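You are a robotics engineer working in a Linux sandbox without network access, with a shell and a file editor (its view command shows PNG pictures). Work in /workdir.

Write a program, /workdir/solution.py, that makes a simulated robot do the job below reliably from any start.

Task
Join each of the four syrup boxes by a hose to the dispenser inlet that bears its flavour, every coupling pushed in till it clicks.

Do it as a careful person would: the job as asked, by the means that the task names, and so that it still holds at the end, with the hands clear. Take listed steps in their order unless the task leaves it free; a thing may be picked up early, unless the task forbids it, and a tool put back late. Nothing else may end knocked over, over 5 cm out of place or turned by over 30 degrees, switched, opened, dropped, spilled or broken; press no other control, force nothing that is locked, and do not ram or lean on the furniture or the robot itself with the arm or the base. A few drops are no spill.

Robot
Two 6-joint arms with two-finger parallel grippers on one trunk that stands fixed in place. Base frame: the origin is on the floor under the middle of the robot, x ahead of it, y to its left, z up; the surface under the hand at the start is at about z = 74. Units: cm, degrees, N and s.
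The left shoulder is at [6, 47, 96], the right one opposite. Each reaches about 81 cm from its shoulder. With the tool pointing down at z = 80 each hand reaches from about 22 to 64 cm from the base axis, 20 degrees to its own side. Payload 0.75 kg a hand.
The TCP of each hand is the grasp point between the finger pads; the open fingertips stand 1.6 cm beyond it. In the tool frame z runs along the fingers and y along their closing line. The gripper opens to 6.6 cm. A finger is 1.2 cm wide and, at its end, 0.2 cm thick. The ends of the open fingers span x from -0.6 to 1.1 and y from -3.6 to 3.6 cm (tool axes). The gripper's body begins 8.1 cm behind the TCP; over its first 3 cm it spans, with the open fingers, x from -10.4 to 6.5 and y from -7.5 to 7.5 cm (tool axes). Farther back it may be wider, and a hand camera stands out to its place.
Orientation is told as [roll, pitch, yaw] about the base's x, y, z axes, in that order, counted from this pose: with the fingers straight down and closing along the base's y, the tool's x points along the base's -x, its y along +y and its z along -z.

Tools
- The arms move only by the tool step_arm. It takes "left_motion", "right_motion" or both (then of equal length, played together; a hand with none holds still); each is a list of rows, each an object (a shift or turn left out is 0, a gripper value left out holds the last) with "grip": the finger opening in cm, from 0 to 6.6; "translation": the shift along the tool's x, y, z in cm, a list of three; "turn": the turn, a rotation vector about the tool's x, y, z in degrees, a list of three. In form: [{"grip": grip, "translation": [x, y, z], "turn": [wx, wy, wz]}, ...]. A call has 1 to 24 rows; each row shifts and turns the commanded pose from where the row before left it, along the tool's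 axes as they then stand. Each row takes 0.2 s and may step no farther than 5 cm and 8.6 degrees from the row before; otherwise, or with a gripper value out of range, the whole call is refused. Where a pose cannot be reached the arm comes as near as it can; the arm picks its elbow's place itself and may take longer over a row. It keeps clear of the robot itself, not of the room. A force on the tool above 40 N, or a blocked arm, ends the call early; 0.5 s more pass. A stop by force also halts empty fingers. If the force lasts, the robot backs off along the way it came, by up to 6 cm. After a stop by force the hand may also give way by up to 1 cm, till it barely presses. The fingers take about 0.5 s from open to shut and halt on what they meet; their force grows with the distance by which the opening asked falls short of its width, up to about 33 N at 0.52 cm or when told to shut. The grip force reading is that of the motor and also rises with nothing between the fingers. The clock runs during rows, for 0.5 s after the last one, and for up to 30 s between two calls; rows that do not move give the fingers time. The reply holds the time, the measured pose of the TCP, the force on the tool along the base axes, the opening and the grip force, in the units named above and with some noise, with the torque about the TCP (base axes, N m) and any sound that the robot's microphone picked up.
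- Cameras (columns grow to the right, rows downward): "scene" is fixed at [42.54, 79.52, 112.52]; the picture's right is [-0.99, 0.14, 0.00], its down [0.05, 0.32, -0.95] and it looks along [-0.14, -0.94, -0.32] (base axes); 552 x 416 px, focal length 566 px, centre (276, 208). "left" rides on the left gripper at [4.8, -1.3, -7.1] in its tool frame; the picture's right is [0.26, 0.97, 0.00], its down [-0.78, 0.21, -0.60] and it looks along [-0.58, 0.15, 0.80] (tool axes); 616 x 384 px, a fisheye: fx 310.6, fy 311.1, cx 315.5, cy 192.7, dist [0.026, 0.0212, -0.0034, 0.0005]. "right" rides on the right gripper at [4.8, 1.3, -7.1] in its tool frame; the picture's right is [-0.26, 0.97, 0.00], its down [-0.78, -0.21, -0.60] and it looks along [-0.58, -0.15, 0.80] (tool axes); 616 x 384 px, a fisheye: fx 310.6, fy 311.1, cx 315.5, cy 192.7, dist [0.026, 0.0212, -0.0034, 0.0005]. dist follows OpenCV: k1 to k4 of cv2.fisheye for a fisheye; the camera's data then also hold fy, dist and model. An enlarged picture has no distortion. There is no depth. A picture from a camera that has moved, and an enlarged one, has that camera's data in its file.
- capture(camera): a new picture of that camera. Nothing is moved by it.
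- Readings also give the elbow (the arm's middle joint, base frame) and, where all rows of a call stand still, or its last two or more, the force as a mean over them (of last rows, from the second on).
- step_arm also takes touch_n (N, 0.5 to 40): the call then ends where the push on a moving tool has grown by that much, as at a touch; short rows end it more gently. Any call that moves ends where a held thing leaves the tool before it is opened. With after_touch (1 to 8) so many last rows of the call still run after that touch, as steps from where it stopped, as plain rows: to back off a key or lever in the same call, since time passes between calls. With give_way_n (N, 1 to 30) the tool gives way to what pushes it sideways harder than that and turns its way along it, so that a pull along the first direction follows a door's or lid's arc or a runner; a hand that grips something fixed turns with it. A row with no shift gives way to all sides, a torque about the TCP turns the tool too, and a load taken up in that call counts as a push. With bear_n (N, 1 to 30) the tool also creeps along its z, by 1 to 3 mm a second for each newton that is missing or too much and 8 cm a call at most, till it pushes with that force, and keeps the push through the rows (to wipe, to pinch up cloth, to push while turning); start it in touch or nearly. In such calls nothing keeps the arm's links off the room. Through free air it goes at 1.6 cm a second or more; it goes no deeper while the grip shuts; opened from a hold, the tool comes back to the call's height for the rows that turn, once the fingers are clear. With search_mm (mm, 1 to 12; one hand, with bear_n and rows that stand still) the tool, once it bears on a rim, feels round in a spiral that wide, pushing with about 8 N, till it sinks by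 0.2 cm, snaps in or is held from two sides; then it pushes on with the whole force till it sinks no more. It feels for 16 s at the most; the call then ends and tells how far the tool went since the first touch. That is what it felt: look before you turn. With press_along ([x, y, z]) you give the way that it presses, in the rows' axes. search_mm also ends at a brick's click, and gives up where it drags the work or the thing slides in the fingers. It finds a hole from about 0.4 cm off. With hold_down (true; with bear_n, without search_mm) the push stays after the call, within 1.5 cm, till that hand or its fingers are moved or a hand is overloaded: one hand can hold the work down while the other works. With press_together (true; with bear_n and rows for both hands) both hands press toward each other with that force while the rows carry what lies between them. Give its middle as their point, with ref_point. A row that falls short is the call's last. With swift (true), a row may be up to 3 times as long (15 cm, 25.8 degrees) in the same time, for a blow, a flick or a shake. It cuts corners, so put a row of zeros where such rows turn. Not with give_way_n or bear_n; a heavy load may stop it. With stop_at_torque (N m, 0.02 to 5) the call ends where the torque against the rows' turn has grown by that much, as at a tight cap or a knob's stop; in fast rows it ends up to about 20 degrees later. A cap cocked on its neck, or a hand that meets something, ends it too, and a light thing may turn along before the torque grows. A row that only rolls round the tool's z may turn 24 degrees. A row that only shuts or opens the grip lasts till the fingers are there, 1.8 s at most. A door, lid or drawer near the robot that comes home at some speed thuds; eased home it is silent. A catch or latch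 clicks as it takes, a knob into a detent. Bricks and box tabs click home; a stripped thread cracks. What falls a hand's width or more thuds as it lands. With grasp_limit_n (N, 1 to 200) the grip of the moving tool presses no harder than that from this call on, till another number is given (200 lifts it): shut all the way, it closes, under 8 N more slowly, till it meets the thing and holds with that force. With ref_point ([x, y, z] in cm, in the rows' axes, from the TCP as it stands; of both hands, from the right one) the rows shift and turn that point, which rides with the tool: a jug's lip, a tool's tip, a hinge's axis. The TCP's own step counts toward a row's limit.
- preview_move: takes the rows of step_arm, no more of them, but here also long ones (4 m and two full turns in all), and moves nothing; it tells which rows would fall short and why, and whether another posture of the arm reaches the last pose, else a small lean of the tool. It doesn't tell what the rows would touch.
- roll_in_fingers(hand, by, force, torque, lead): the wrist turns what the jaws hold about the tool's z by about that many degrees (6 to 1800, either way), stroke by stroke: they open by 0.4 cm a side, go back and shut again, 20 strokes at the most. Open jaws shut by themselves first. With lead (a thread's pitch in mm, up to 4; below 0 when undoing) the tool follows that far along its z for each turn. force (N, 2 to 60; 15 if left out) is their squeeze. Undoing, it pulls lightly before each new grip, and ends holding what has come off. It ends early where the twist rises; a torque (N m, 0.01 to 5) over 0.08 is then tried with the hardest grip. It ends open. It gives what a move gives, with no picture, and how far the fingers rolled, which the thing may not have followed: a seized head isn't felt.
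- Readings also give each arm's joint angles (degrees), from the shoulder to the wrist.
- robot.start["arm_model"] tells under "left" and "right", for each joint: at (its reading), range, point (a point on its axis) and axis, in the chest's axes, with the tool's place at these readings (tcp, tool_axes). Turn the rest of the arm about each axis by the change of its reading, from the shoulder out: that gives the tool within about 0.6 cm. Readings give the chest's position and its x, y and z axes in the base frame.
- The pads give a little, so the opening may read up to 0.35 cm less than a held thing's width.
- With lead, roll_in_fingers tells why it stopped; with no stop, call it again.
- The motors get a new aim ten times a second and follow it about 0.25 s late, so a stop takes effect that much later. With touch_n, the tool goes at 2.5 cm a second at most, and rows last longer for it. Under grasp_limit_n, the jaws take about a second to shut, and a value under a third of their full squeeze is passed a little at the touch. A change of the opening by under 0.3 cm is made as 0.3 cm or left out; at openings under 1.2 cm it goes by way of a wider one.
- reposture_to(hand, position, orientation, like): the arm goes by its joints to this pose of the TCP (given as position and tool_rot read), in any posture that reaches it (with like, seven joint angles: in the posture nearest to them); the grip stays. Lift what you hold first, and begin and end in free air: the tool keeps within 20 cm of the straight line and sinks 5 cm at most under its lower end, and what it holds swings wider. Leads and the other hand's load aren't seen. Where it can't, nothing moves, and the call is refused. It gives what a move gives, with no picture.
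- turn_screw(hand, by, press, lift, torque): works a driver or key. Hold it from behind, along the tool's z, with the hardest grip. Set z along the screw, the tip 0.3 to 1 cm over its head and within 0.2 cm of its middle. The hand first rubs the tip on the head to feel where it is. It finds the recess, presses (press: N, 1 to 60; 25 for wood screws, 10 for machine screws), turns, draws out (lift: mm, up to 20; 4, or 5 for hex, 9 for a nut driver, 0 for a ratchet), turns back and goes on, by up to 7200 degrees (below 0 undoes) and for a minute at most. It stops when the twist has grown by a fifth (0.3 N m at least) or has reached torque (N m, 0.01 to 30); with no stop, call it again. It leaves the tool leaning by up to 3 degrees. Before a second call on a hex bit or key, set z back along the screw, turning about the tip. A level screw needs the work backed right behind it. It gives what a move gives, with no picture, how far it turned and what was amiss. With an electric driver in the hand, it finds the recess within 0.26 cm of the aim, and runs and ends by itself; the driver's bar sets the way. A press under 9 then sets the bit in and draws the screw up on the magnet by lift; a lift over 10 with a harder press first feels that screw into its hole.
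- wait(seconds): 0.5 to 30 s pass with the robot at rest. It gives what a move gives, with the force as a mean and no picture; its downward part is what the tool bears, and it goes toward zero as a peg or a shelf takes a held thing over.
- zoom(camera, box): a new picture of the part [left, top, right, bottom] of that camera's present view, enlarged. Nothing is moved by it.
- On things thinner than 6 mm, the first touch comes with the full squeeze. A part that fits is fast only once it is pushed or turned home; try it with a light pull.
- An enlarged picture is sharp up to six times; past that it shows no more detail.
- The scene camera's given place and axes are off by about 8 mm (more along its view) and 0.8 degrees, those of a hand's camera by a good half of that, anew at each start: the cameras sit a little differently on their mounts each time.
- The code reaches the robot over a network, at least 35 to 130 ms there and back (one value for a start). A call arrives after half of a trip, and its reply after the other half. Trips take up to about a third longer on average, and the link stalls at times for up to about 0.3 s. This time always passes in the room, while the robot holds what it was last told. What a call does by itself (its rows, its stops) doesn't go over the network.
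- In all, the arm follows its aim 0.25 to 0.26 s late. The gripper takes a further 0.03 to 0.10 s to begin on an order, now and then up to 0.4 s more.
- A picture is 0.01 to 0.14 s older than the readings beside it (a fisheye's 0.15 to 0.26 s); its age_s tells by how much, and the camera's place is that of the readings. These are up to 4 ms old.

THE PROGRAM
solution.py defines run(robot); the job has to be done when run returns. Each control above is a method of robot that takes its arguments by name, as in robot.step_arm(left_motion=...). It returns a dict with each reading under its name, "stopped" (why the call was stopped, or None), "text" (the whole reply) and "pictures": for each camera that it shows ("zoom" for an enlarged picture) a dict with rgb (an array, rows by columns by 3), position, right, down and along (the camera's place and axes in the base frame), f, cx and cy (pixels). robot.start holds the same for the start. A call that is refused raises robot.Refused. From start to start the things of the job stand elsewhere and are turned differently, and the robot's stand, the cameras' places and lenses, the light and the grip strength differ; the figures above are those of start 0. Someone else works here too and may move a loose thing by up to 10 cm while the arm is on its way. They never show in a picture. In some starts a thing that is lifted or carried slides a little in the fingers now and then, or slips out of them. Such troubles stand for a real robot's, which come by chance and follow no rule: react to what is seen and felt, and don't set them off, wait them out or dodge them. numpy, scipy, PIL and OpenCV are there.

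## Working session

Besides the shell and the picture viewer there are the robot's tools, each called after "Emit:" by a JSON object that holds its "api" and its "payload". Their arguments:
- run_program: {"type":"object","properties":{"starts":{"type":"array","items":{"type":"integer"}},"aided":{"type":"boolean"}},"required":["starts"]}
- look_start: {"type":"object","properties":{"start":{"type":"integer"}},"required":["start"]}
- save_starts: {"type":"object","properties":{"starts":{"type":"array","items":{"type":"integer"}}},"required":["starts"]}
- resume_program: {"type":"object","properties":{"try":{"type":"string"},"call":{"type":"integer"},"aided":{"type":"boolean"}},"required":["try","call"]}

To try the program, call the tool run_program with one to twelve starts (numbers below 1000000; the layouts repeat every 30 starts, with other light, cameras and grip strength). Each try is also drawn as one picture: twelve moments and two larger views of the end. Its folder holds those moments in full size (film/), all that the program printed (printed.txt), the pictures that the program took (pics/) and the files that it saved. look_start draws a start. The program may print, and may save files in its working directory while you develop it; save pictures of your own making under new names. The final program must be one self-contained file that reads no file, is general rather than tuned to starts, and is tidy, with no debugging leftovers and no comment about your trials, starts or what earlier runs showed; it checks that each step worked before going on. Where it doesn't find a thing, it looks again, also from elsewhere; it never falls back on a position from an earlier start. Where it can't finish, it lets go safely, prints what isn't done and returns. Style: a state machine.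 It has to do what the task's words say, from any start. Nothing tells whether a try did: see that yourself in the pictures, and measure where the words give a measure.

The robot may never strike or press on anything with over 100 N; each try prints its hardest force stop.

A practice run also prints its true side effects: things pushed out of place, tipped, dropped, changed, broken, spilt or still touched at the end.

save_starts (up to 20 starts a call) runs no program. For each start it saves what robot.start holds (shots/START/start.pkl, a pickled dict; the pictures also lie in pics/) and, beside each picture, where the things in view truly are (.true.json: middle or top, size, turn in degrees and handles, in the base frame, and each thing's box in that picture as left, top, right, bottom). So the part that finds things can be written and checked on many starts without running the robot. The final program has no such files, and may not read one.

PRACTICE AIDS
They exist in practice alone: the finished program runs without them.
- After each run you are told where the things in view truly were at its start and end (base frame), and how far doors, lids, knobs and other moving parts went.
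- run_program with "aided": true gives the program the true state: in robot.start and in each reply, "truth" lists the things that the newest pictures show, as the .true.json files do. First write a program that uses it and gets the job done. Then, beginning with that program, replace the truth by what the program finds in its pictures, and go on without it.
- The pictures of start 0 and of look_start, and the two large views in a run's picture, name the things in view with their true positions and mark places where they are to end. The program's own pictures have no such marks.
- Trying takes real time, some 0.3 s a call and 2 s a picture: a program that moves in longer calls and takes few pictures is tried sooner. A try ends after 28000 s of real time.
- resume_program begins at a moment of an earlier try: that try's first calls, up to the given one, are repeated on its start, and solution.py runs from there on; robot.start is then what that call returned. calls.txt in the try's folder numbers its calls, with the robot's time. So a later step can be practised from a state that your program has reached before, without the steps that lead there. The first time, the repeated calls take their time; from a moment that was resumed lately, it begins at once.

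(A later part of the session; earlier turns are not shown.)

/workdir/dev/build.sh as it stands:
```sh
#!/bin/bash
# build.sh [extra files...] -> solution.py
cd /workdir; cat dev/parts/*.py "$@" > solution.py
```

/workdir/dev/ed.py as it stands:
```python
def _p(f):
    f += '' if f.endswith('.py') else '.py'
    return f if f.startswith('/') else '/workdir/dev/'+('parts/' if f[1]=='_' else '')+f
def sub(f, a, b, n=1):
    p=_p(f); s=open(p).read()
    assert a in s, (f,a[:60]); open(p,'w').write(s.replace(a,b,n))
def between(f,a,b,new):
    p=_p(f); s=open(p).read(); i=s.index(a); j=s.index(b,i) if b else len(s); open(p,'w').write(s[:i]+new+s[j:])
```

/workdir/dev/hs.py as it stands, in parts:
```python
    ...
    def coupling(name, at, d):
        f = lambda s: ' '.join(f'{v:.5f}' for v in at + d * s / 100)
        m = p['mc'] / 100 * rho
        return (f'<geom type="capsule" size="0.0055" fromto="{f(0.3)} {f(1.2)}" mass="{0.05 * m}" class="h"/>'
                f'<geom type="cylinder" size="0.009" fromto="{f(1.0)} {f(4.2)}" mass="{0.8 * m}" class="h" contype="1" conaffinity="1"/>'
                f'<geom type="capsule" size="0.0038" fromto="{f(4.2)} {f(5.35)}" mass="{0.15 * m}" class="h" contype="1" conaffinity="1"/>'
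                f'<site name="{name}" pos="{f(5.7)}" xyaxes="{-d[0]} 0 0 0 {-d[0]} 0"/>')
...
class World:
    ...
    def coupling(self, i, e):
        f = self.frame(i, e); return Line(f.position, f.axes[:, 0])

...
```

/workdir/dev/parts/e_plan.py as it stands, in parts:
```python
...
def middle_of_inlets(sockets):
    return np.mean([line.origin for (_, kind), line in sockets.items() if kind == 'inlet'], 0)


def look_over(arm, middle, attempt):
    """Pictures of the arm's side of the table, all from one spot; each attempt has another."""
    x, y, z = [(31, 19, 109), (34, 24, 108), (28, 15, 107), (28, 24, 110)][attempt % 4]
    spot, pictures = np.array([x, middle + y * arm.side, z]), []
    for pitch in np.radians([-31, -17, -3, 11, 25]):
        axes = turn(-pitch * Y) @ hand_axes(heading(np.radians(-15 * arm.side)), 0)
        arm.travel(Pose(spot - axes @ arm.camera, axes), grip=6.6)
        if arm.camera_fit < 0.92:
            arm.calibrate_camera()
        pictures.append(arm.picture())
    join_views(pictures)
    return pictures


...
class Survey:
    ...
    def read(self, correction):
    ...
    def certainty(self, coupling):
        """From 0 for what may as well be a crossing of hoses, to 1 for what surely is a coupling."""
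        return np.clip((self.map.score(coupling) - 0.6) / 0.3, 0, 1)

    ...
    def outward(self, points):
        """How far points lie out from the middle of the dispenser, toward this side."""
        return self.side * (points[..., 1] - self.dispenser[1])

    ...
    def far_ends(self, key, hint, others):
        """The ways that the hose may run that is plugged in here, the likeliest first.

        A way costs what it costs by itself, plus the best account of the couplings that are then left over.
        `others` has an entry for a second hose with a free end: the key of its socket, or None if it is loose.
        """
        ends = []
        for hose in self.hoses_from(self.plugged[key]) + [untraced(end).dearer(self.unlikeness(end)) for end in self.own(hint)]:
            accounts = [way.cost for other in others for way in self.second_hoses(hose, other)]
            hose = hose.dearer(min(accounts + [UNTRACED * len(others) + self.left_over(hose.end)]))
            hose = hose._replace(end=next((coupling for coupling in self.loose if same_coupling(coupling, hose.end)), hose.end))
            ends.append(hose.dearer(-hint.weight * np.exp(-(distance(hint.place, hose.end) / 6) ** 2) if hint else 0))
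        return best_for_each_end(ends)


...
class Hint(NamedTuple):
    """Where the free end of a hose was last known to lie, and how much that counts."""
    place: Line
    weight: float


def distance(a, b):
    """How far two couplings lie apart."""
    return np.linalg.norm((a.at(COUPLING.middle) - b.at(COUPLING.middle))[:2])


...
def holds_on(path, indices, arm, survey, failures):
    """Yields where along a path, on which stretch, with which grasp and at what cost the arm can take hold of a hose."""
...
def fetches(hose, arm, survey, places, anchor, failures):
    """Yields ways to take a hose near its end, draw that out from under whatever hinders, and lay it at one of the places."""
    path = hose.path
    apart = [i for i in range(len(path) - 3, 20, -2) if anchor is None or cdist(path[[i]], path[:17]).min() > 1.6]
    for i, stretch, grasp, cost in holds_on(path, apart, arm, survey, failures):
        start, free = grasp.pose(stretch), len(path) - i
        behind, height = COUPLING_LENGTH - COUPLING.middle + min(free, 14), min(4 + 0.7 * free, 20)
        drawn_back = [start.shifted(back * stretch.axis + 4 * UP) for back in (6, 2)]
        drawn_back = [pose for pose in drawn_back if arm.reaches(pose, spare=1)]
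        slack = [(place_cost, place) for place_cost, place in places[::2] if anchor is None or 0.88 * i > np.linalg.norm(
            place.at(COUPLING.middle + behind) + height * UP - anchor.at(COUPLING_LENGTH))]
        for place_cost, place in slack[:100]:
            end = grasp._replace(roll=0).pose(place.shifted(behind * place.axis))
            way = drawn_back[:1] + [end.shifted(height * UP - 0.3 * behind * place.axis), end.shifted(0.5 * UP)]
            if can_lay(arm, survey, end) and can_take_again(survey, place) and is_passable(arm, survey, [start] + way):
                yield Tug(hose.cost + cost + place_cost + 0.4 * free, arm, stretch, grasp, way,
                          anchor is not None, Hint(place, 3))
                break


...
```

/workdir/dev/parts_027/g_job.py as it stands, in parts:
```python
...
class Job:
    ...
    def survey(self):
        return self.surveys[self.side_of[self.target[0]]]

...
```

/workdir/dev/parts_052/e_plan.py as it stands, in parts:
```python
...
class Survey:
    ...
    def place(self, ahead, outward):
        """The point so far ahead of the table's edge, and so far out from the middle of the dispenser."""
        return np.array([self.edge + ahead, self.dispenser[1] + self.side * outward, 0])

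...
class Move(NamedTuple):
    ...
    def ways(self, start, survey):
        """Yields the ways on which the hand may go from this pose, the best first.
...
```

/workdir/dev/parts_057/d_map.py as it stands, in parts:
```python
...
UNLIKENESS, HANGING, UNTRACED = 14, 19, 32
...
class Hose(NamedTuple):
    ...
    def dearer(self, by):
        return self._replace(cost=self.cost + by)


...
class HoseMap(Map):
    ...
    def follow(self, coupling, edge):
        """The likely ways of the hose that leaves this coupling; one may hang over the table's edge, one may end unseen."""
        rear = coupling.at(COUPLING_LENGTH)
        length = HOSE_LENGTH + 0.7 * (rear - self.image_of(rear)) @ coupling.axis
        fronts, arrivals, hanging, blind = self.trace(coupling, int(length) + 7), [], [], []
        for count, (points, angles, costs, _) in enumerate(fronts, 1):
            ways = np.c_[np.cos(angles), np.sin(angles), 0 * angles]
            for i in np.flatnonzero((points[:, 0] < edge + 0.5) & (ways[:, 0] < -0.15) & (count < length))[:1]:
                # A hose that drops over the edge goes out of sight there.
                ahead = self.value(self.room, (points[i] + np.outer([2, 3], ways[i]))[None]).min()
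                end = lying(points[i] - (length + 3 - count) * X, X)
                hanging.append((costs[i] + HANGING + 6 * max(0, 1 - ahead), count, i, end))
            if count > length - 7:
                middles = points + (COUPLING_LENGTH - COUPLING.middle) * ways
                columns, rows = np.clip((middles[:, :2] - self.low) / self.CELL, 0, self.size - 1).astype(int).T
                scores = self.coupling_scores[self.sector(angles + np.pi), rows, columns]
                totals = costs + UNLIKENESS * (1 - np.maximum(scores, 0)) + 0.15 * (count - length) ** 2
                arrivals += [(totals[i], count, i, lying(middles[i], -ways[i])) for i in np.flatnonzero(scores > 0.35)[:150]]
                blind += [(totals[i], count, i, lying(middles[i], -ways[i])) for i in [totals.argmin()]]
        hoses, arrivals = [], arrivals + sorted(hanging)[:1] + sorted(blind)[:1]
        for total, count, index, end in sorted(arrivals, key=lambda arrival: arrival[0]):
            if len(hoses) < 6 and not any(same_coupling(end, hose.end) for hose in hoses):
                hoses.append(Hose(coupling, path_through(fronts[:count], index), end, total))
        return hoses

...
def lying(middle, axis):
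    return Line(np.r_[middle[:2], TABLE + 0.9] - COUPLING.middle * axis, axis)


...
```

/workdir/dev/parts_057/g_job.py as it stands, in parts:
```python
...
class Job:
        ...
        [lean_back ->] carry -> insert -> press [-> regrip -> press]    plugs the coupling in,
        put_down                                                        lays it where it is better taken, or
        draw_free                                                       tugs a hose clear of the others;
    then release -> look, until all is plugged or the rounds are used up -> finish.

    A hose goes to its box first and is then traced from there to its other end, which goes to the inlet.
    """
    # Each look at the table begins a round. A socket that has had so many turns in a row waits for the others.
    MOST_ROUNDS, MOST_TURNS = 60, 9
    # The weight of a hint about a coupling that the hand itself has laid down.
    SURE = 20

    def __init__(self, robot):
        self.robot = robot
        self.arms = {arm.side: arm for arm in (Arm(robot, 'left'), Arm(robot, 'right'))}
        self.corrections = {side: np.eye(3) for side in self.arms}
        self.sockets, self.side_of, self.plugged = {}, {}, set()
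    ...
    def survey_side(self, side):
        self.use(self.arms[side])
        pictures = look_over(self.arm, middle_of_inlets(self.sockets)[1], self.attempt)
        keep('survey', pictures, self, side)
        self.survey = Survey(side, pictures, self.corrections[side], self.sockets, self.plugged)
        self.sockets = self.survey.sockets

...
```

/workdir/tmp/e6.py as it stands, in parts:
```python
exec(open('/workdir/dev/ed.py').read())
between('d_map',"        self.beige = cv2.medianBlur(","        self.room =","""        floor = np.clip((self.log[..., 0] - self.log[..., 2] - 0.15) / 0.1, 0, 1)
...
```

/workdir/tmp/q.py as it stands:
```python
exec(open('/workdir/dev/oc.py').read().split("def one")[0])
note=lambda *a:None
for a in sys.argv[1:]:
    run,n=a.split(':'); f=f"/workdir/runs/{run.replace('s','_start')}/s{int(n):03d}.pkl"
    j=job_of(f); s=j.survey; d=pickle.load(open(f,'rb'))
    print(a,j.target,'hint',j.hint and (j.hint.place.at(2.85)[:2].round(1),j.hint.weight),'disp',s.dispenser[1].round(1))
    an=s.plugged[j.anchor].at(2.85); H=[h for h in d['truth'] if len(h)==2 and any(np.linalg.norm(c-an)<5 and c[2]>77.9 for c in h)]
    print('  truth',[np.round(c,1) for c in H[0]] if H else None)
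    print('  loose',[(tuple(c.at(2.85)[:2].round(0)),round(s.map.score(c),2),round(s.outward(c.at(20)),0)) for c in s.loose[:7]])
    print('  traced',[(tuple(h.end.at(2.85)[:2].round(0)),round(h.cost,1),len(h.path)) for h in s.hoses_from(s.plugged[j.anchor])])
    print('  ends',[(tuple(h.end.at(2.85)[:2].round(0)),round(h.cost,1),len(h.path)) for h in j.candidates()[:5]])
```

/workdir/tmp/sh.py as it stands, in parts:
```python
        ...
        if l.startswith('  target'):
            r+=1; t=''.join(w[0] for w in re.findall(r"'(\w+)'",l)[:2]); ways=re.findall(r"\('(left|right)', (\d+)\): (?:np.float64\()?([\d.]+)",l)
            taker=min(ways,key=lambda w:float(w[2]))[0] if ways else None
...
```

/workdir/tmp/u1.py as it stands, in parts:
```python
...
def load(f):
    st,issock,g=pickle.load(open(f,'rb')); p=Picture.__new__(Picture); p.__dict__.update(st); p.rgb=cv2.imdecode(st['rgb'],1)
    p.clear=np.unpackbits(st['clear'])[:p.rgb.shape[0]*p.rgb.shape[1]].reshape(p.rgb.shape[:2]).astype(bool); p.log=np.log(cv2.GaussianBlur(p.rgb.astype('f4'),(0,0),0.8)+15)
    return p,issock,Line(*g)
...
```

```bash
cd /workdir; export OMP_NUM_THREADS=1 OPENBLAS_NUM_THREADS=1; python3 - <<'E'
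exec(open('/workdir/dev/ed.py').read())
sub('d_map','''            if count > length - 7:
                middles''','''            if count > length - 17:
                middles''')
sub('d_map','''                totals = costs + UNLIKENESS * (1 - np.maximum(scores, 0)) + 0.15 * (count - length) ** 2
                arrivals += [(totals[i], count, i, lying(middles[i], -ways[i])) for i in np.flatnonzero(scores > 0.35)[:150]]
                blind += [(totals[i], count, i, lying(middles[i], -ways[i])) for i in [totals.argmin()]]
''','''                totals = costs + UNLIKENESS * (1 - np.maximum(scores, 0)) + 0.15 * min(abs(count - length), 7) ** 2
                # A way that has skipped a tight loop in the bend arrives early, and counts only at a plain coupling.
                early = count <= length - 7
                arrivals += [(totals[i], count, i, lying(middles[i], -ways[i]))
                             for i in np.flatnonzero(scores > (0.7 if early else 0.35))[:150]]
                blind += [(totals[i], count, i, lying(middles[i], -ways[i])) for i in [totals.argmin()] if not early]
''')
sub('e_plan','''            ends.append(hose.dearer(-hint.weight * np.exp(-(distance(hint.place, hose.end) / 6) ** 2) if hint else 0))
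''','''            ends.append(hose.dearer(-hint.support(hose.end) * (0.4 + 0.6 * self.certainty(hose.end)) if hint else 0))
''')
sub('e_plan','''    weight: float


def distance''','''    weight: float

    def support(self, coupling):
        return self.weight * np.exp(-(distance(self.place, coupling) / 8) ** 2)


def distance''')
E
python3 tmp/q.py 057s75:82 057s75:87 057s75:92 057s72:95 057s72:96 057s72:98 057s72:104 | sed 's/np.float64//g; s/np.float32//g' | grep -v loose; timeout 560 python3 dev/rg.py b
```

```text
057s75:82 ('mint', 'inlet') hint (array([38.3,  8. ]), 20) disp -7.0
  truth [array([ 54.3, -24.1,  78.2]), array([37.4,  7.9, 75.1])]
  traced [(((53.0), (17.0)), (10.3), 60), (((48.0), (14.0)), (10.4), 55), (((38.0), (7.0)), (11.0), 44), (((-1.0), (-17.0)), (17.7), 30), (((52.0), (19.0)), (21.8), 60), (((52.0), (20.0)), (32.1), 62)]
  ends [(((38.0), (7.0)), (-5.8), 44), (((48.0), (14.0)), (18.7), 55), (((53.0), (17.0)), (19.3), 60), (((-1.0), (-17.0)), (26.8), 30), (((52.0), (19.0)), (30.9), 60)]
057s75:87 ('mint', 'inlet') hint (array([40.8, 10.2]), 3) disp -6.5
  truth [array([ 54.3, -24.1,  78.2]), array([35. ,  4.8, 75.1])]
  traced [(((-2.0), (-18.0)), (18.5), 29), (((44.0), (8.0)), (25.8), 49)]
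  ends [(((-2.0), (-18.0)), (18.1), 29), (((44.0), (8.0)), (24.4), 49), (((61.0), (-15.0)), (36.7), 6), (((33.0), (-17.0)), (38.8), 6), (((40.0), (4.0)), (39.0), 6)]
057s75:92 ('mint', 'inlet') hint (array([40.8, 10.2]), 3) disp -7.1
  truth [array([ 54.3, -24.1,  78.2]), array([34.9,  4.8, 75.1])]
  traced [(((35.0), (4.0)), (11.8), 45), (((-1.0), (-23.0)), (18.5), 32)]
  ends [(((35.0), (4.0)), (14.4), 45), (((-1.0), (-23.0)), (31.7), 32), (((26.0), (-22.0)), (49.1), 6), (((31.0), (-19.0)), (49.5), 6), (((37.0), (-19.0)), (53.1), 6)]
057s72:95 ('grape', 'inlet') hint (array([ 47. , -14.8]), 20) disp -0.6
  truth [array([54.6, 20.3, 78.2]), array([50. , -5.7, 75.1])]
  traced [(((50.0), (-7.0)), (12.9), 45), (((-1.0), (9.0)), (19.1), 30)]
  ends [(((51.0), (-7.0)), (10.3), 45), (((-1.0), (9.0)), (35.3), 30), (((42.0), (-17.0)), (51.1), 6), (((27.0), (36.0)), (52.4), 6), (((33.0), (9.0)), (54.1), 6)]
057s72:96 ('grape', 'inlet') hint (array([ 47. , -14.8]), 20) disp -0.1
  truth [array([54.6, 20.3, 78.2]), array([50. , -5.7, 75.1])]
  traced [(((50.0), (-6.0)), (12.8), 47), (((-1.0), (12.0)), (19.0), 31), (((53.0), (-10.0)), (24.4), 52)]
  ends [(((51.0), (-6.0)), (12.9), 47), (((-1.0), (12.0)), (36.8), 31), (((53.0), (-10.0)), (39.1), 52), (((43.0), (-17.0)), (51.9), 6), (((42.0), (-15.0)), (52.3), 6)]
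057s72:98 ('grape', 'inlet') hint (array([ 47. , -14.8]), 20) disp -0.3
  truth [array([54.6, 20.3, 78.2]), array([50. , -5.7, 75.1])]
  traced [(((50.0), (-7.0)), (13.1), 46), (((-1.0), (11.0)), (20.6), 30), (((53.0), (-10.0)), (25.7), 50)]
  ends [(((50.0), (-7.0)), (11.7), 46), (((-1.0), (11.0)), (37.1), 30), (((53.0), (-10.0)), (38.9), 50), (((33.0), (10.0)), (54.9), 6), (((60.0), (10.0)), (55.3), 6)]
057s72:104 ('grape', 'inlet') hint (array([ 47. , -14.8]), 20) disp -0.1
  truth [array([54.6, 20.3, 78.2]), array([50. , -5.7, 75.1])]
  traced [(((50.0), (-6.0)), (13.4), 46), (((-1.0), (12.0)), (18.4), 31), (((53.0), (-9.0)), (25.3), 51)]
  ends [(((50.0), (-6.0)), (14.6), 46), (((-1.0), (12.0)), (37.3), 31), (((53.0), (-9.0)), (41.5), 51), (((42.0), (-15.0)), (53.7), 6), (((32.0), (11.0)), (55.4), 6)]
388 wrong 13 <4 30 <8 43 052s10:129=1.1 052s10:134=-0.1 052s10:140=1.7 052s19:221=-0.7 053s13:180=-13.9 053s3:101=-2.0 053s4:110=-0.3 053s4:115=-4.2 053s9:85=1.5 053s9:167=-2.0 055s92:51=1.7 056s70:57=-1.9 056s74:123=-83.0 057s66:144=-1.2 057s75:87=-20.9 057s75:106=0.1 057s75:211=1.7 057s75:222=-0.5 057s75:229=-72.4
```

```bash
cd /workdir; export OMP_NUM_THREADS=1 OPENBLAS_NUM_THREADS=1; python3 - <<'E'
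import pickle
A=pickle.load(open('tmp/rg_a.pkl','rb'));B=pickle.load(open('tmp/rg_b.pkl','rb'))
print('worse:',' '.join(f'{k}:{A[k]}->{B[k]}' for k in A if B[k]<A[k]-1 and B[k]<10))
E
python3 dev/oc.py 057s75:87 057s75:229 056s74:123 053s13:180 053s4:115 053s9:167 056s70:57 057s75:92
```

```text
worse: 053s3:266:18.4->9.3 053s4:115:1.3->-4.2 053s9:104:10.5->6.2 053s9:162:11.7->6.0
057s75:229   ends 26.6@[ -1.93 -15.85] 37.6@[ 44.14 -22.2 ] 38.0@[ 33.68 -15.84] 38.3@[48.74  6.05]  tug 56.5 top 19 1s
057s75:87   ends 18.1@[ -2.05 -18.36] 24.4@[43.64  7.96] 36.7@[ 60.66 -15.26] 38.8@[ 33.05 -16.81]    pair True [] tug 36.6 top 19 3s
056s74:123   ends 16.0@[ -8.42 -26.16] 22.8@[ 49.61 -35.31] 28.3@[ 44.41 -35.4 ] 39.5@[ 29.76 -32.35]  tug 27.1 top 21 2s
053s4:115   ends 23.6@[43.94 58.53] 27.8@[38.36 17.56] 42.4@[-4.58 41.65] 53.2@[42.04 52.51]  1s
053s13:180   ends 15.1@[ 17.47 -64.78] 15.7@[-13.25 -31.68] 20.1@[ 36.66 -11.09] 22.9@[ 34.06 -15.55]  tug 34.1 top 19 3s
053s9:167   ends 28.8@[34.98 -2.46] 30.8@[41.2  -9.07] 44.6@[ -8.17 -29.37] 49.3@[ 39.5  -13.27]  1s
056s70:57   ends 16.3@[-13.01 -34.43] 18.2@[ 41.08 -35.6 ] 24.5@[ 37.54 -38.53] 26.7@[ 46.49 -34.82]    pair True [(np.int64(40), np.int64(19), np.True_), (np.int64(49), np.int64(10), np.True_)] tug 5.1 top 36 3s
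057s75:92   ends 14.4@[35.2  3.9] 31.7@[ -1.21 -22.6 ] 49.1@[ 26.52 -21.85] 49.5@[ 31.29 -19.15]    pair True [] 3s
```

View /workdir/tmp/v.png

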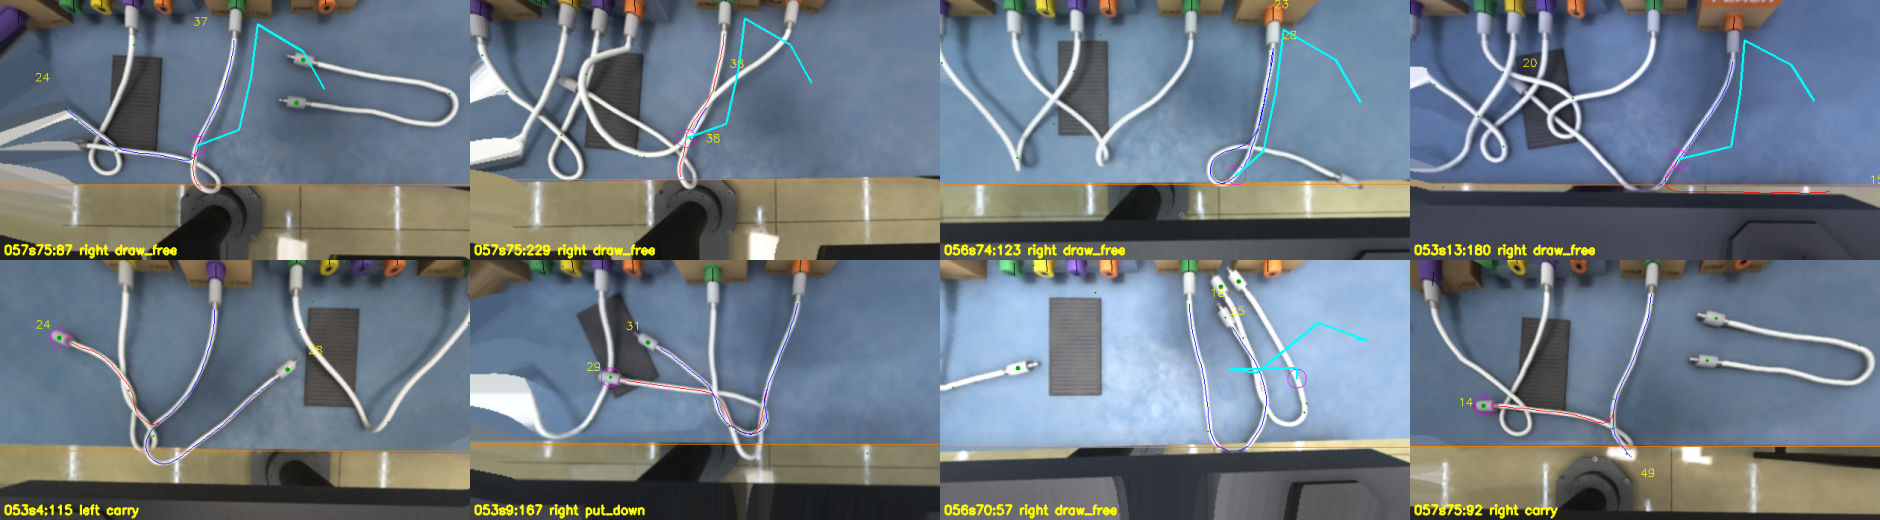

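```bash
cd /workdir; export OMP_NUM_THREADS=1 OPENBLAS_NUM_THREADS=1; python3 - <<'E'
exec(open('/workdir/dev/ed.py').read())
sub('d_map','0.15 * min(abs(count - length), 7) ** 2','0.15 * min(abs(count - length), 9) ** 2')
sub('e_plan','''def look_over(arm, middle, attempt):
    """Pictures of the arm's side of the table, all from one spot; each attempt has another."""
    x, y, z = [(31, 19, 109), (34, 24, 108), (28, 15, 107), (28, 24, 110)][attempt % 4]
''','''def look_over(arm, middle, attempt, hint=None):
    """Pictures of the arm's side of the table, all from one spot that has the hinted place in view; each attempt has another."""
    x, y, z = [(31, 19, 109), (34, 24, 108), (28, 15, 107), (28, 24, 110)][attempt % 4]
    if hint:
        y = np.clip(arm.side * (hint.place.origin[1] - middle) + 27, 15, y)
''')
sub('g_job','''look_over(self.arm, middle_of_inlets(self.sockets)[1], self.attempt)''','''look_over(self.arm, middle_of_inlets(self.sockets)[1], self.attempt, self.hint)''')
sub('e_plan','''    apart = [i for i in range(len(path) - 3, 20, -2) if anchor is None or cdist(path[[i]], path[:17]).min() > 1.6]
    for i, stretch, grasp, cost in holds_on(path, apart, arm, survey, failures):
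''','''    apart = [i for i in range(len(path) - 3, 20, -2) if anchor is None or cdist(path[[i]], path[:17]).min() > 1.6]
    # On the other side, a way without a visible end may have strayed onto a joined hose.
    trusted = [i for i in apart if survey.certainty(hose.end) > 0 or survey.outward(path[i]) > -3]
    for i, stretch, grasp, cost in holds_on(path, trusted, arm, survey, failures):
''')
sub('g_job','MOST_ROUNDS, MOST_TURNS = 60, 9','MOST_ROUNDS, MOST_TURNS = 60, 14')
E
grep -n "look_over" dev/dbg.py dev/*.py | head; python3 dev/rg.py c 053_start[349] 053_start13 '057_start7[25]' 052_start10
```

```text
114 wrong 8 <4 21 <8 30 052s10:129=1.1 052s10:134=-0.1 052s10:140=1.7 053s13:180=-13.9 053s3:101=-2.0 053s4:110=-0.3 053s4:115=1.3 053s9:85=1.5 053s9:167=-2.0 057s75:87=-20.9 057s75:106=0.1 057s75:211=1.7 057s75:222=-0.5 057s75:229=-72.4
```

```bash
cd /workdir; cp -r dev/parts dev/parts_058; dev/build.sh dev/dbg.py; python3 -c "import solution"
```

```text
(no output)
```

Emit:
{"api": "run_program", "payload": {"starts": [75,77,84,85,86,88,89], "aided": true}}

```text
start 75: the program ran to its end; ended at 1259 s after 914 calls; force stops 0; side effects: none; picture: runs/058_start75/film.png
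truly, at the start (base frame, cm): syrup hose middle [34.8, 23.8, 74.5]; hose coupling middle [31.9, 7.9, 74.9], turned 180.0 degrees; hose coupling middle [38.3, 8.0, 74.9], turned 178.0 degrees; syrup hose middle [45.0, 23.1, 74.5]; hose coupling middle [43.7, 7.0, 74.9], turned -174.0 degrees; hose coupling middle [50.1, 7.8, 74.9], turned -176.0 degrees; syrup hose middle [31.4, -32.5, 74.5]; hose coupling middle [32.8, -16.4, 74.9], turned -16.0 degrees; hose coupling middle [39.0, -18.2, 74.9], turned -16.0 degrees; syrup hose middle [41.5, -31.5, 74.5]; hose coupling middle [44.1, -15.6, 74.9], turned 158.0 degrees; hose coupling middle [50.1, -17.9, 74.9], turned 157.0 degrees; drip mat middle [42.4, -4.9, 74.2], turned -93.0 degrees; grape syrup box middle [67.9, 15.0, 79.7], turned -90.0 degrees; syrup dispenser middle [67.9, -5.0, 89.0], turned -90.0 degrees
truly, at the end (base frame, cm): syrup hose middle [42.1, 3.9, 76.0]; hose coupling middle [55.0, 15.0, 78.2], turned -91.0 degrees; hose coupling middle [55.0, -7.5, 78.2], turned -95.0 degrees; syrup hose middle [41.1, 13.0, 76.3]; hose coupling middle [54.9, -2.5, 78.2], turned -96.0 degrees; hose coupling middle [54.9, 28.5, 78.2], turned -92.0 degrees; syrup hose middle [41.3, -9.9, 77.0]; hose coupling middle [54.7, -24.2, 78.2], turned -88.0 degrees; hose coupling middle [54.9, 2.5, 78.2], turned 90.0 degrees; syrup hose middle [40.4, -25.5, 76.4]; hose coupling middle [54.8, -12.5, 78.2], turned 87.0 degrees; hose coupling middle [54.9, -38.5, 78.2], turned 14.0 degrees
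rounds 19 setbacks 2 plugged 8

start 77: the program ran to its end; ended at 921 s after 708 calls; force stops 0; side effects: none; picture: runs/058_start77/film.png
truly, at the start (base frame, cm): syrup hose middle [28.1, 33.2, 74.5]; hose coupling middle [28.2, 17.1, 74.9], turned -170.0 degrees; hose coupling middle [34.5, 18.4, 74.9], turned -171.0 degrees; syrup hose middle [39.8, 32.0, 74.5]; hose coupling middle [38.7, 15.9, 74.9], turned -174.0 degrees; hose coupling middle [45.1, 16.8, 74.9], turned -176.0 degrees; syrup hose middle [35.2, -25.9, 74.5]; hose coupling middle [28.5, -11.2, 74.9], turned -167.0 degrees; hose coupling middle [34.8, -9.7, 74.9], turned -168.0 degrees; syrup hose middle [43.8, -25.0, 74.5]; hose coupling middle [39.1, -9.5, 74.9], turned 13.0 degrees; hose coupling middle [45.5, -9.0, 74.9], turned 12.0 degrees; drip mat middle [39.2, 5.0, 74.2], turned -101.0 degrees; grape syrup box middle [60.9, 24.9, 79.7], turned -87.0 degrees; syrup dispenser middle [62.9, 5.0, 89.0], turned -90.0 degrees; mint syrup box middle [62.2, -15.0, 79.7], turned -86.0 degrees
truly, at the end (base frame, cm): syrup hose middle [35.7, 12.4, 76.3]; hose coupling middle [47.9, 24.1, 78.2], turned -124.0 degrees; hose coupling middle [49.9, 2.5, 78.2], turned -93.0 degrees; syrup hose middle [35.4, 22.9, 76.6]; hose coupling middle [49.9, 7.5, 78.1], turned -91.0 degrees; hose coupling middle [48.2, 39.0, 78.2], turned -87.0 degrees; syrup hose middle [36.5, -1.2, 77.0]; hose coupling middle [49.1, -15.8, 78.2], turned 89.0 degrees; hose coupling middle [49.8, 12.5, 78.2], turned 89.0 degrees; syrup hose middle [35.5, -15.6, 76.8]; hose coupling middle [49.9, -2.5, 78.2], turned 91.0 degrees; hose coupling middle [50.0, -28.5, 78.2], turned 89.0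 degrees; lemon syrup box middle [61.2, 39.5, 79.7], turned -88.0 degrees; grape syrup box middle [61.0, 25.0, 79.7], turned -87.0 degrees; peach syrup box middle [62.9, -28.5, 79.7], turned -90.0 degrees
rounds 14 setbacks 1 plugged 8

start 84: the program ran to its end; ended at 1195 s after 944 calls; force stops 0; side effects: none; picture: runs/058_start84/film.png
truly, at the start (base frame, cm): syrup hose middle [27.3, 22.9, 74.5]; hose coupling middle [27.9, 6.7, 74.9], turned -167.0 degrees; hose coupling middle [34.1, 8.2, 74.9], turned -168.0 degrees; syrup hose middle [46.0, 20.7, 74.5]; hose coupling middle [41.3, 5.3, 74.9], turned 173.0 degrees; hose coupling middle [47.6, 4.7, 74.9], turned 171.0 degrees; syrup hose middle [34.4, -33.6, 74.5]; hose coupling middle [28.9, -18.4, 74.9], turned -172.0 degrees; hose coupling middle [35.2, -17.4, 74.9], turned -174.0 degrees; syrup hose middle [44.3, -31.3, 74.5]; hose coupling middle [41.0, -15.5, 74.9], turned 180.0 degrees; hose coupling middle [47.4, -15.5, 74.9], turned 179.0 degrees; drip mat middle [38.3, -6.1, 74.2], turned -87.0 degrees; mint syrup box middle [62.3, -23.8, 79.7], turned -91.0 degrees; peach syrup box middle [61.6, -40.8, 79.7], turned -98.0 degrees; syrup dispenser middle [62.9, -5.0, 89.0], turned -90.0 degrees
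truly, at the end (base frame, cm): syrup hose middle [37.1, 3.8, 75.9]; hose coupling middle [49.9, 15.0, 78.2], turned -148.0 degrees; hose coupling middle [49.9, -7.5, 78.2], turned 130.0 degrees; syrup hose middle [36.1, 13.0, 76.3]; hose coupling middle [49.9, -2.5, 78.2], turned 88.0 degrees; hose coupling middle [49.8, 28.5, 78.2], turned 98.0 degrees; syrup hose middle [37.3, -10.3, 76.3]; hose coupling middle [49.3, -23.5, 78.2], turned -90.0 degrees; hose coupling middle [49.8, 2.4, 78.2], turned -61.0 degrees; syrup hose middle [35.9, -25.2, 77.3]; hose coupling middle [48.7, -39.0, 78.2], turned -88.0 degrees; hose coupling middle [50.0, -12.5, 78.2], turned -87.0 degrees; peach syrup box middle [61.7, -40.8, 79.7], turned -98.0 degrees; lemon syrup box middle [62.9, 28.5, 79.7], turned -90.0 degrees; mint syrup box middle [62.3, -23.8, 79.7], turned -91.0 degrees
rounds 19 setbacks 3 plugged 8

start 85: the program ran to its end; ended at 974 s after 760 calls; force stops 0; side effects: none; picture: runs/058_start85/film.png
truly, at the start (base frame, cm): syrup hose middle [35.0, 37.2, 74.5]; hose coupling middle [33.1, 21.2, 74.9], turned -177.0 degrees; hose coupling middle [39.5, 21.7, 74.9], turned -179.0 degrees; syrup hose middle [47.6, 38.4, 74.5]; hose coupling middle [46.9, 22.3, 74.9], turned -172.0 degrees; hose coupling middle [53.2, 23.3, 74.9], turned -174.0 degrees; syrup hose middle [32.2, -21.8, 74.5]; hose coupling middle [32.8, -5.7, 74.9], turned 161.0 degrees; hose coupling middle [39.1, -7.2, 74.9], turned 163.0 degrees; syrup hose middle [45.5, -14.8, 74.5]; hose coupling middle [43.3, 1.2, 74.9], turned 176.0 degrees; hose coupling middle [49.7, 0.8, 74.9], turned 174.0 degrees; grape syrup box middle [67.9, 30.0, 79.7],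 turned -90.0 degrees; lemon syrup box middle [64.6, 46.2, 79.7], turned -79.0 degrees; drip mat middle [45.3, 11.1, 74.2], turned -84.0 degrees; syrup dispenser middle [67.9, 10.0, 89.0], turned -90.0 degrees
truly, at the end (base frame, cm): syrup hose middle [41.9, 18.7, 76.3]; hose coupling middle [54.8, 30.0, 78.2], turned -92.0 degrees; hose coupling middle [55.0, 7.5, 78.2], turned -95.0 degrees; syrup hose middle [40.4, 26.9, 77.6]; hose coupling middle [51.8, 43.8, 78.2], turned 102.0 degrees; hose coupling middle [54.9, 12.5, 78.2], turned 90.0 degrees; syrup hose middle [41.9, 4.5, 76.9]; hose coupling middle [54.7, -9.7, 78.2], turned -78.0 degrees; hose coupling middle [54.9, 17.5, 78.2], turned 88.0 degrees; syrup hose middle [40.2, -10.5, 76.5]; hose coupling middle [55.0, 2.5, 78.2], turned -89.0 degrees; hose coupling middle [54.3, -24.1, 78.2], turned 81.0 degrees; lemon syrup box middle [64.7, 46.2, 79.7], turned -79.0 degrees
rounds 14 setbacks 0 plugged 8

start 86: the program ran to its end; ended at 959 s after 722 calls; force stops 0; side effects: none; picture: runs/058_start86/film.png
truly, at the start (base frame, cm): syrup hose middle [30.4, 38.9, 74.5]; hose coupling middle [29.2, 22.8, 74.9], turned -174.0 degrees; hose coupling middle [35.6, 23.6, 74.9], turned -176.0 degrees; syrup hose middle [41.1, 41.0, 74.5]; hose coupling middle [39.8, 25.0, 74.9], turned -175.0 degrees; hose coupling middle [46.1, 25.7, 74.9], turned -176.0 degrees; syrup hose middle [33.8, -20.0, 74.5]; hose coupling middle [28.0, -5.0, 74.9], turned -171.0 degrees; hose coupling middle [34.3, -3.9, 74.9], turned -173.0 degrees; syrup hose middle [45.5, -21.2, 74.5]; hose coupling middle [39.2, -6.6, 74.9], turned -164.0 degrees; hose coupling middle [45.3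, -4.8, 74.9], turned -165.0 degrees; lemon syrup box middle [62.9, 43.1, 79.7], turned -89.0 degrees; grape syrup box middle [61.9, 28.8, 79.7], turned -89.0 degrees; drip mat middle [37.4, 9.3, 74.2], turned -95.0 degrees; mint syrup box middle [62.9, -10.0, 79.7], turned -90.0 degrees
truly, at the end (base frame, cm): syrup hose middle [36.0, 17.6, 76.3]; hose coupling middle [48.8, 28.5, 78.2], turned -91.0 degrees; hose coupling middle [49.8, 7.6, 78.2], turned 90.0 degrees; syrup hose middle [36.0, 27.6, 76.3]; hose coupling middle [49.9, 12.5, 78.2], turned -99.0 degrees; hose coupling middle [49.9, 42.9, 78.2], turned -91.0 degrees; syrup hose middle [37.3, 4.2, 77.0]; hose coupling middle [49.9, -10.0, 78.2], turned -89.0 degrees; hose coupling middle [49.9, 17.5, 78.2], turned 70.0 degrees; syrup hose middle [34.8, -9.7, 77.6]; hose coupling middle [47.0, -23.5, 78.2], turned 91.0 degrees; hose coupling middle [49.8, 2.5, 78.2], turned 91.0 degrees; lemon syrup box middle [62.9, 43.1, 79.7], turned -89.0 degrees; grape syrup box middle [61.9, 28.7, 79.7], turned -89.0 degrees; peach syrup box middle [60.0, -23.1, 79.7], turned -88.0 degrees; drip mat middle [37.3, 9.7, 74.2], turned -95.0 degrees
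rounds 13 setbacks 0 plugged 8

start 88: the program ran to its end; ended at 1103 s after 830 calls; force stops 0; side effects: none; picture: runs/058_start88/film.png
truly, at the start (base frame, cm): syrup hose middle [28.0, 32.4, 74.5]; hose coupling middle [30.0, 16.4, 74.9], turned -162.0 degrees; hose coupling middle [36.0, 18.4, 74.9], turned -164.0 degrees; syrup hose middle [43.6, 28.5, 74.5]; hose coupling middle [41.0, 12.5, 74.9], turned -179.0 degrees; hose coupling middle [47.4, 12.8, 74.9], turned 179.0 degrees; syrup hose middle [28.9, -29.2, 74.5]; hose coupling middle [29.2, -13.1, 74.9], turned 167.0 degrees; hose coupling middle [35.5, -14.5, 74.9], turned 165.0 degrees; syrup hose middle [43.5, -30.6, 74.5]; hose coupling middle [40.6, -14.7, 74.9], turned 178.0 degrees; hose coupling middle [47.0, -14.8, 74.9], turned 177.0 degrees; drip mat middle [38.6, -0.1, 74.2], turned -96.0 degrees; mint syrup box middle [62.9, -20.0, 79.7], turned -90.0 degrees; syrup dispenser middle [62.9, 0.0, 89.0], turned -90.0 degrees; peach syrup box middle [60.8, -34.0, 79.7], turned -94.0 degrees
truly, at the end (base frame, cm): syrup hose middle [36.3, 8.0, 76.4]; hose coupling middle [49.5, 18.8, 78.2], turned -91.0 degrees; hose coupling middle [49.8, -2.5, 78.2], turned -95.0 degrees; syrup hose middle [35.5, 17.0, 76.5]; hose coupling middle [49.9, 2.5, 78.2], turned 92.0 degrees; hose coupling middle [48.8, 33.5, 78.2], turned 103.0 degrees; syrup hose middle [36.2, -5.5, 77.1]; hose coupling middle [49.9, -20.0, 78.2], turned -26.0 degrees; hose coupling middle [49.8, 7.5, 78.2], turned 91.0 degrees; syrup hose middle [37.3, -19.4, 76.8]; hose coupling middle [49.9, -7.6, 78.2], turned 91.0 degrees; hose coupling middle [47.9, -33.1, 78.2], turned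 84.0 degrees; peach syrup box middle [60.9, -34.0, 79.7], turned -94.0 degrees; lemon syrup box middle [61.5, 36.1, 79.7], turned -79.0 degrees
rounds 17 setbacks 2 plugged 8

start 89: the program ran to its end; ended at 1072 s after 833 calls; force stops 0; side effects: none; picture: runs/058_start89/film.png
truly, at the start (base frame, cm): syrup hose middle [27.2, 24.4, 74.5]; hose coupling middle [27.3, 8.3, 74.9], turned -168.0 degrees; hose coupling middle [33.6, 9.6, 74.9], turned -170.0 degrees; syrup hose middle [45.9, 24.2, 74.5]; hose coupling middle [39.9, 9.6, 74.9], turned 157.0 degrees; hose coupling middle [46.0, 7.8, 74.9], turned 162.0 degrees; syrup hose middle [29.9, -35.5, 74.5]; hose coupling middle [26.0, -19.8, 74.9], turned -178.0 degrees; hose coupling middle [32.4, -19.6, 74.9], turned -179.0 degrees; syrup hose middle [42.6, -31.7, 74.5]; hose coupling middle [40.7, -15.7, 74.9], turned 175.0 degrees; hose coupling middle [47.1, -16.2, 74.9], turned 173.0 degrees; drip mat middle [39.6, -5.1, 74.2], turned -95.0 degrees; mint syrup box middle [62.2, -24.7, 79.7], turned -90.0 degrees; syrup dispenser middle [62.9, -5.0, 89.0], turned -90.0 degrees; peach syrup box middle [59.9, -37.6, 79.7], turned -91.0 degrees
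truly, at the end (base frame, cm): syrup hose middle [37.0, 3.9, 76.0]; hose coupling middle [49.9, 15.0, 78.2], turned -90.0 degrees; hose coupling middle [49.9, -7.4, 78.2], turned -95.0 degrees; syrup hose middle [35.4, 11.2, 76.4]; hose coupling middle [49.8, -2.5, 78.2], turned -90.0 degrees; hose coupling middle [48.5, 28.3, 78.2], turned 108.0 degrees; syrup hose middle [36.8, -10.5, 77.0]; hose coupling middle [49.3, -24.6, 78.2], turned 76.0 degrees; hose coupling middle [49.9, 2.5, 78.2], turned 88.0 degrees; syrup hose middle [35.0, -24.1, 77.6]; hose coupling middle [47.3, -37.4, 78.2], turned 88.0 degrees; hose coupling middle [49.9, -12.5, 78.1], turned 88.0 degrees; peach syrup box middle [60.3, -37.6, 79.7], turned -91.0 degrees; lemon syrup box middle [61.0, 32.1, 79.7], turned -73.0 degrees; mint syrup box middle [62.4, -24.7, 79.7], turned -90.0 degrees
rounds 15 setbacks 0 plugged 8
```

```bash
cd /workdir; python3 dev/sum.py 058 | cut -c1-400; grep -h SETBACK runs/058*/log.txt | cut -c1-120; python3 dev/final.py; wc solution.py
```

```text
== 058_start75
 | gb m7 L TUG#3 | gb m12 L OK | mb m7 R TUG#28 | mb m9 R OK | gi m26 L shift | gi m45 R pivot !!carry coupling cannot plugged in as it lies  #64 | gi m50 R OK | mi m25 R shift | mi m8 R OK | lb m4 L OK | li m24 L shift | li m33 R OK | pb m4 R OK | pi m31 R TUG#174 | pi m34 R !!go_to_coupling coupling does not lie open wh #183 | pi m26 R TUG#184 | pi m30 R OK || PAIRS ['grb gri', 'leb lei', 'mib m
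== 058_start77
 | mb m6 R TUG#3 | mb m10 R OK | gb m8 L TUG#28 | gb m10 L !!pick stopped in row 8 (left hand): held thin #38 | gb m13 L p2.9 OK | mi m24 R shift | mi m46 L OK | gi m16 L p3.9 OK | pb m4 R OK | pi m30 R OK | lb m0 L OK | li m21 L p3.9 OK || PAIRS ['grb gri', 'leb lei', 'mib mii', 'peb pei'] #192
== 058_start84
 | gb m10 L TUG#3 | gb m10 L OK | mb m4 R TUG#31 | mb m6 R OK | gi m22 R pivot OK | mi m27 R shift | mi m48 R !!pick stopped in row 7 (right hand): held thi #89 | mi m27 R OK | lb m4 L OK | li m30 L TUG#135 | li m19 R OK | pb m4 R !!pick stopped in row 5 (right hand): held thi #165 | pb m4 R OK | pi m23 R pivot !!go_to_coupling coupling does not lie open wh #190 | pi m22 R TUG#191 | pi m2 R TUG#19
== 058_start85
 | mb m5 R TUG#3 | mb m11 R OK | gb m10 L TUG#31 | gb m9 L OK | mi m26 R shift | mi m48 L pivot OK | gi m25 L OK | pb m4 R OK | pi m31 R TUG#127 | pi m15 L OK | lb m3 L OK | li m24 L pivot p4.1 OK || PAIRS ['grb gri', 'leb lei', 'mib mii', 'peb pei'] #198
== 058_start86
 | mb m10 R TUG#3 | mb m11 R OK | gb m8 L TUG#31 | gb m8 L OK | mi m25 L pivot OK | gi m10 L pivot OK | pb m4 R OK | pi m24 R p2.9 OK | lb m4 L OK | li m14 L TUG#156 | li m38 L OK || PAIRS ['grb gri', 'leb lei', 'mib mii', 'peb pei'] #184
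== 058_start88
 | mb m7 R TUG#3 | mb m8 R OK | gb m7 L TUG#27 | gb m6 L OK | mi m22 R shift | mi m31 L OK | gi m9 R shift p3.3b !!go_to_coupling coupling does not lie open wh #83 | gi m11 L TUG#84 | gi m32 R OK | pb m4 R OK | pi m5 R !!go_to_coupling hoses no longer lie as they d #130 | pi m1 R WRONG#131 OK | lb m4 L OK | li m31 L TUG#172 | li m29 L OK || PAIRS ['grb gri', 'leb lei', 'mib mii', 'peb pei'] #199
== 058_start89
 | gb m12 L TUG#3 | gb m10 L OK | mb m7 R TUG#30 | mb m13 R OK | gi m27 L shift | gi m50 R OK | mi m21 R OK | lb m4 L OK | li m29 L TUG#127 | li m19 R OK | pb m5 R OK | pi m17 R TUG#177 | pi m18 R pivot p4.1 OK || PAIRS ['grb gri', 'leb lei', 'mib mii', 'peb pei'] #204
SETBACK carry the coupling cannot be plugged in as it lies in the fingers #64
SETBACK go_to_coupling the coupling does not lie open where it was #183
SETBACK pick stopped in row 8 (left hand): the held thing left the tool; the commanded pose is now the measured one #38
SETBACK pick stopped in row 7 (right hand): the held thing left the tool; the commanded pose is now the measured one #89
SETBACK pick stopped in row 5 (right hand): the held thing left the tool; the commanded pose is now the measured one #16
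SETBACK go_to_coupling the coupling does not lie open where it was #190
SETBACK go_to_coupling the coupling does not lie open where it was #83
SETBACK go_to_coupling the hoses no longer lie as they did #130
unused arg outline eye
undefined set() | unused globals []
2161 lines; long: [906]
  2161  13639 113295 solution.py
```

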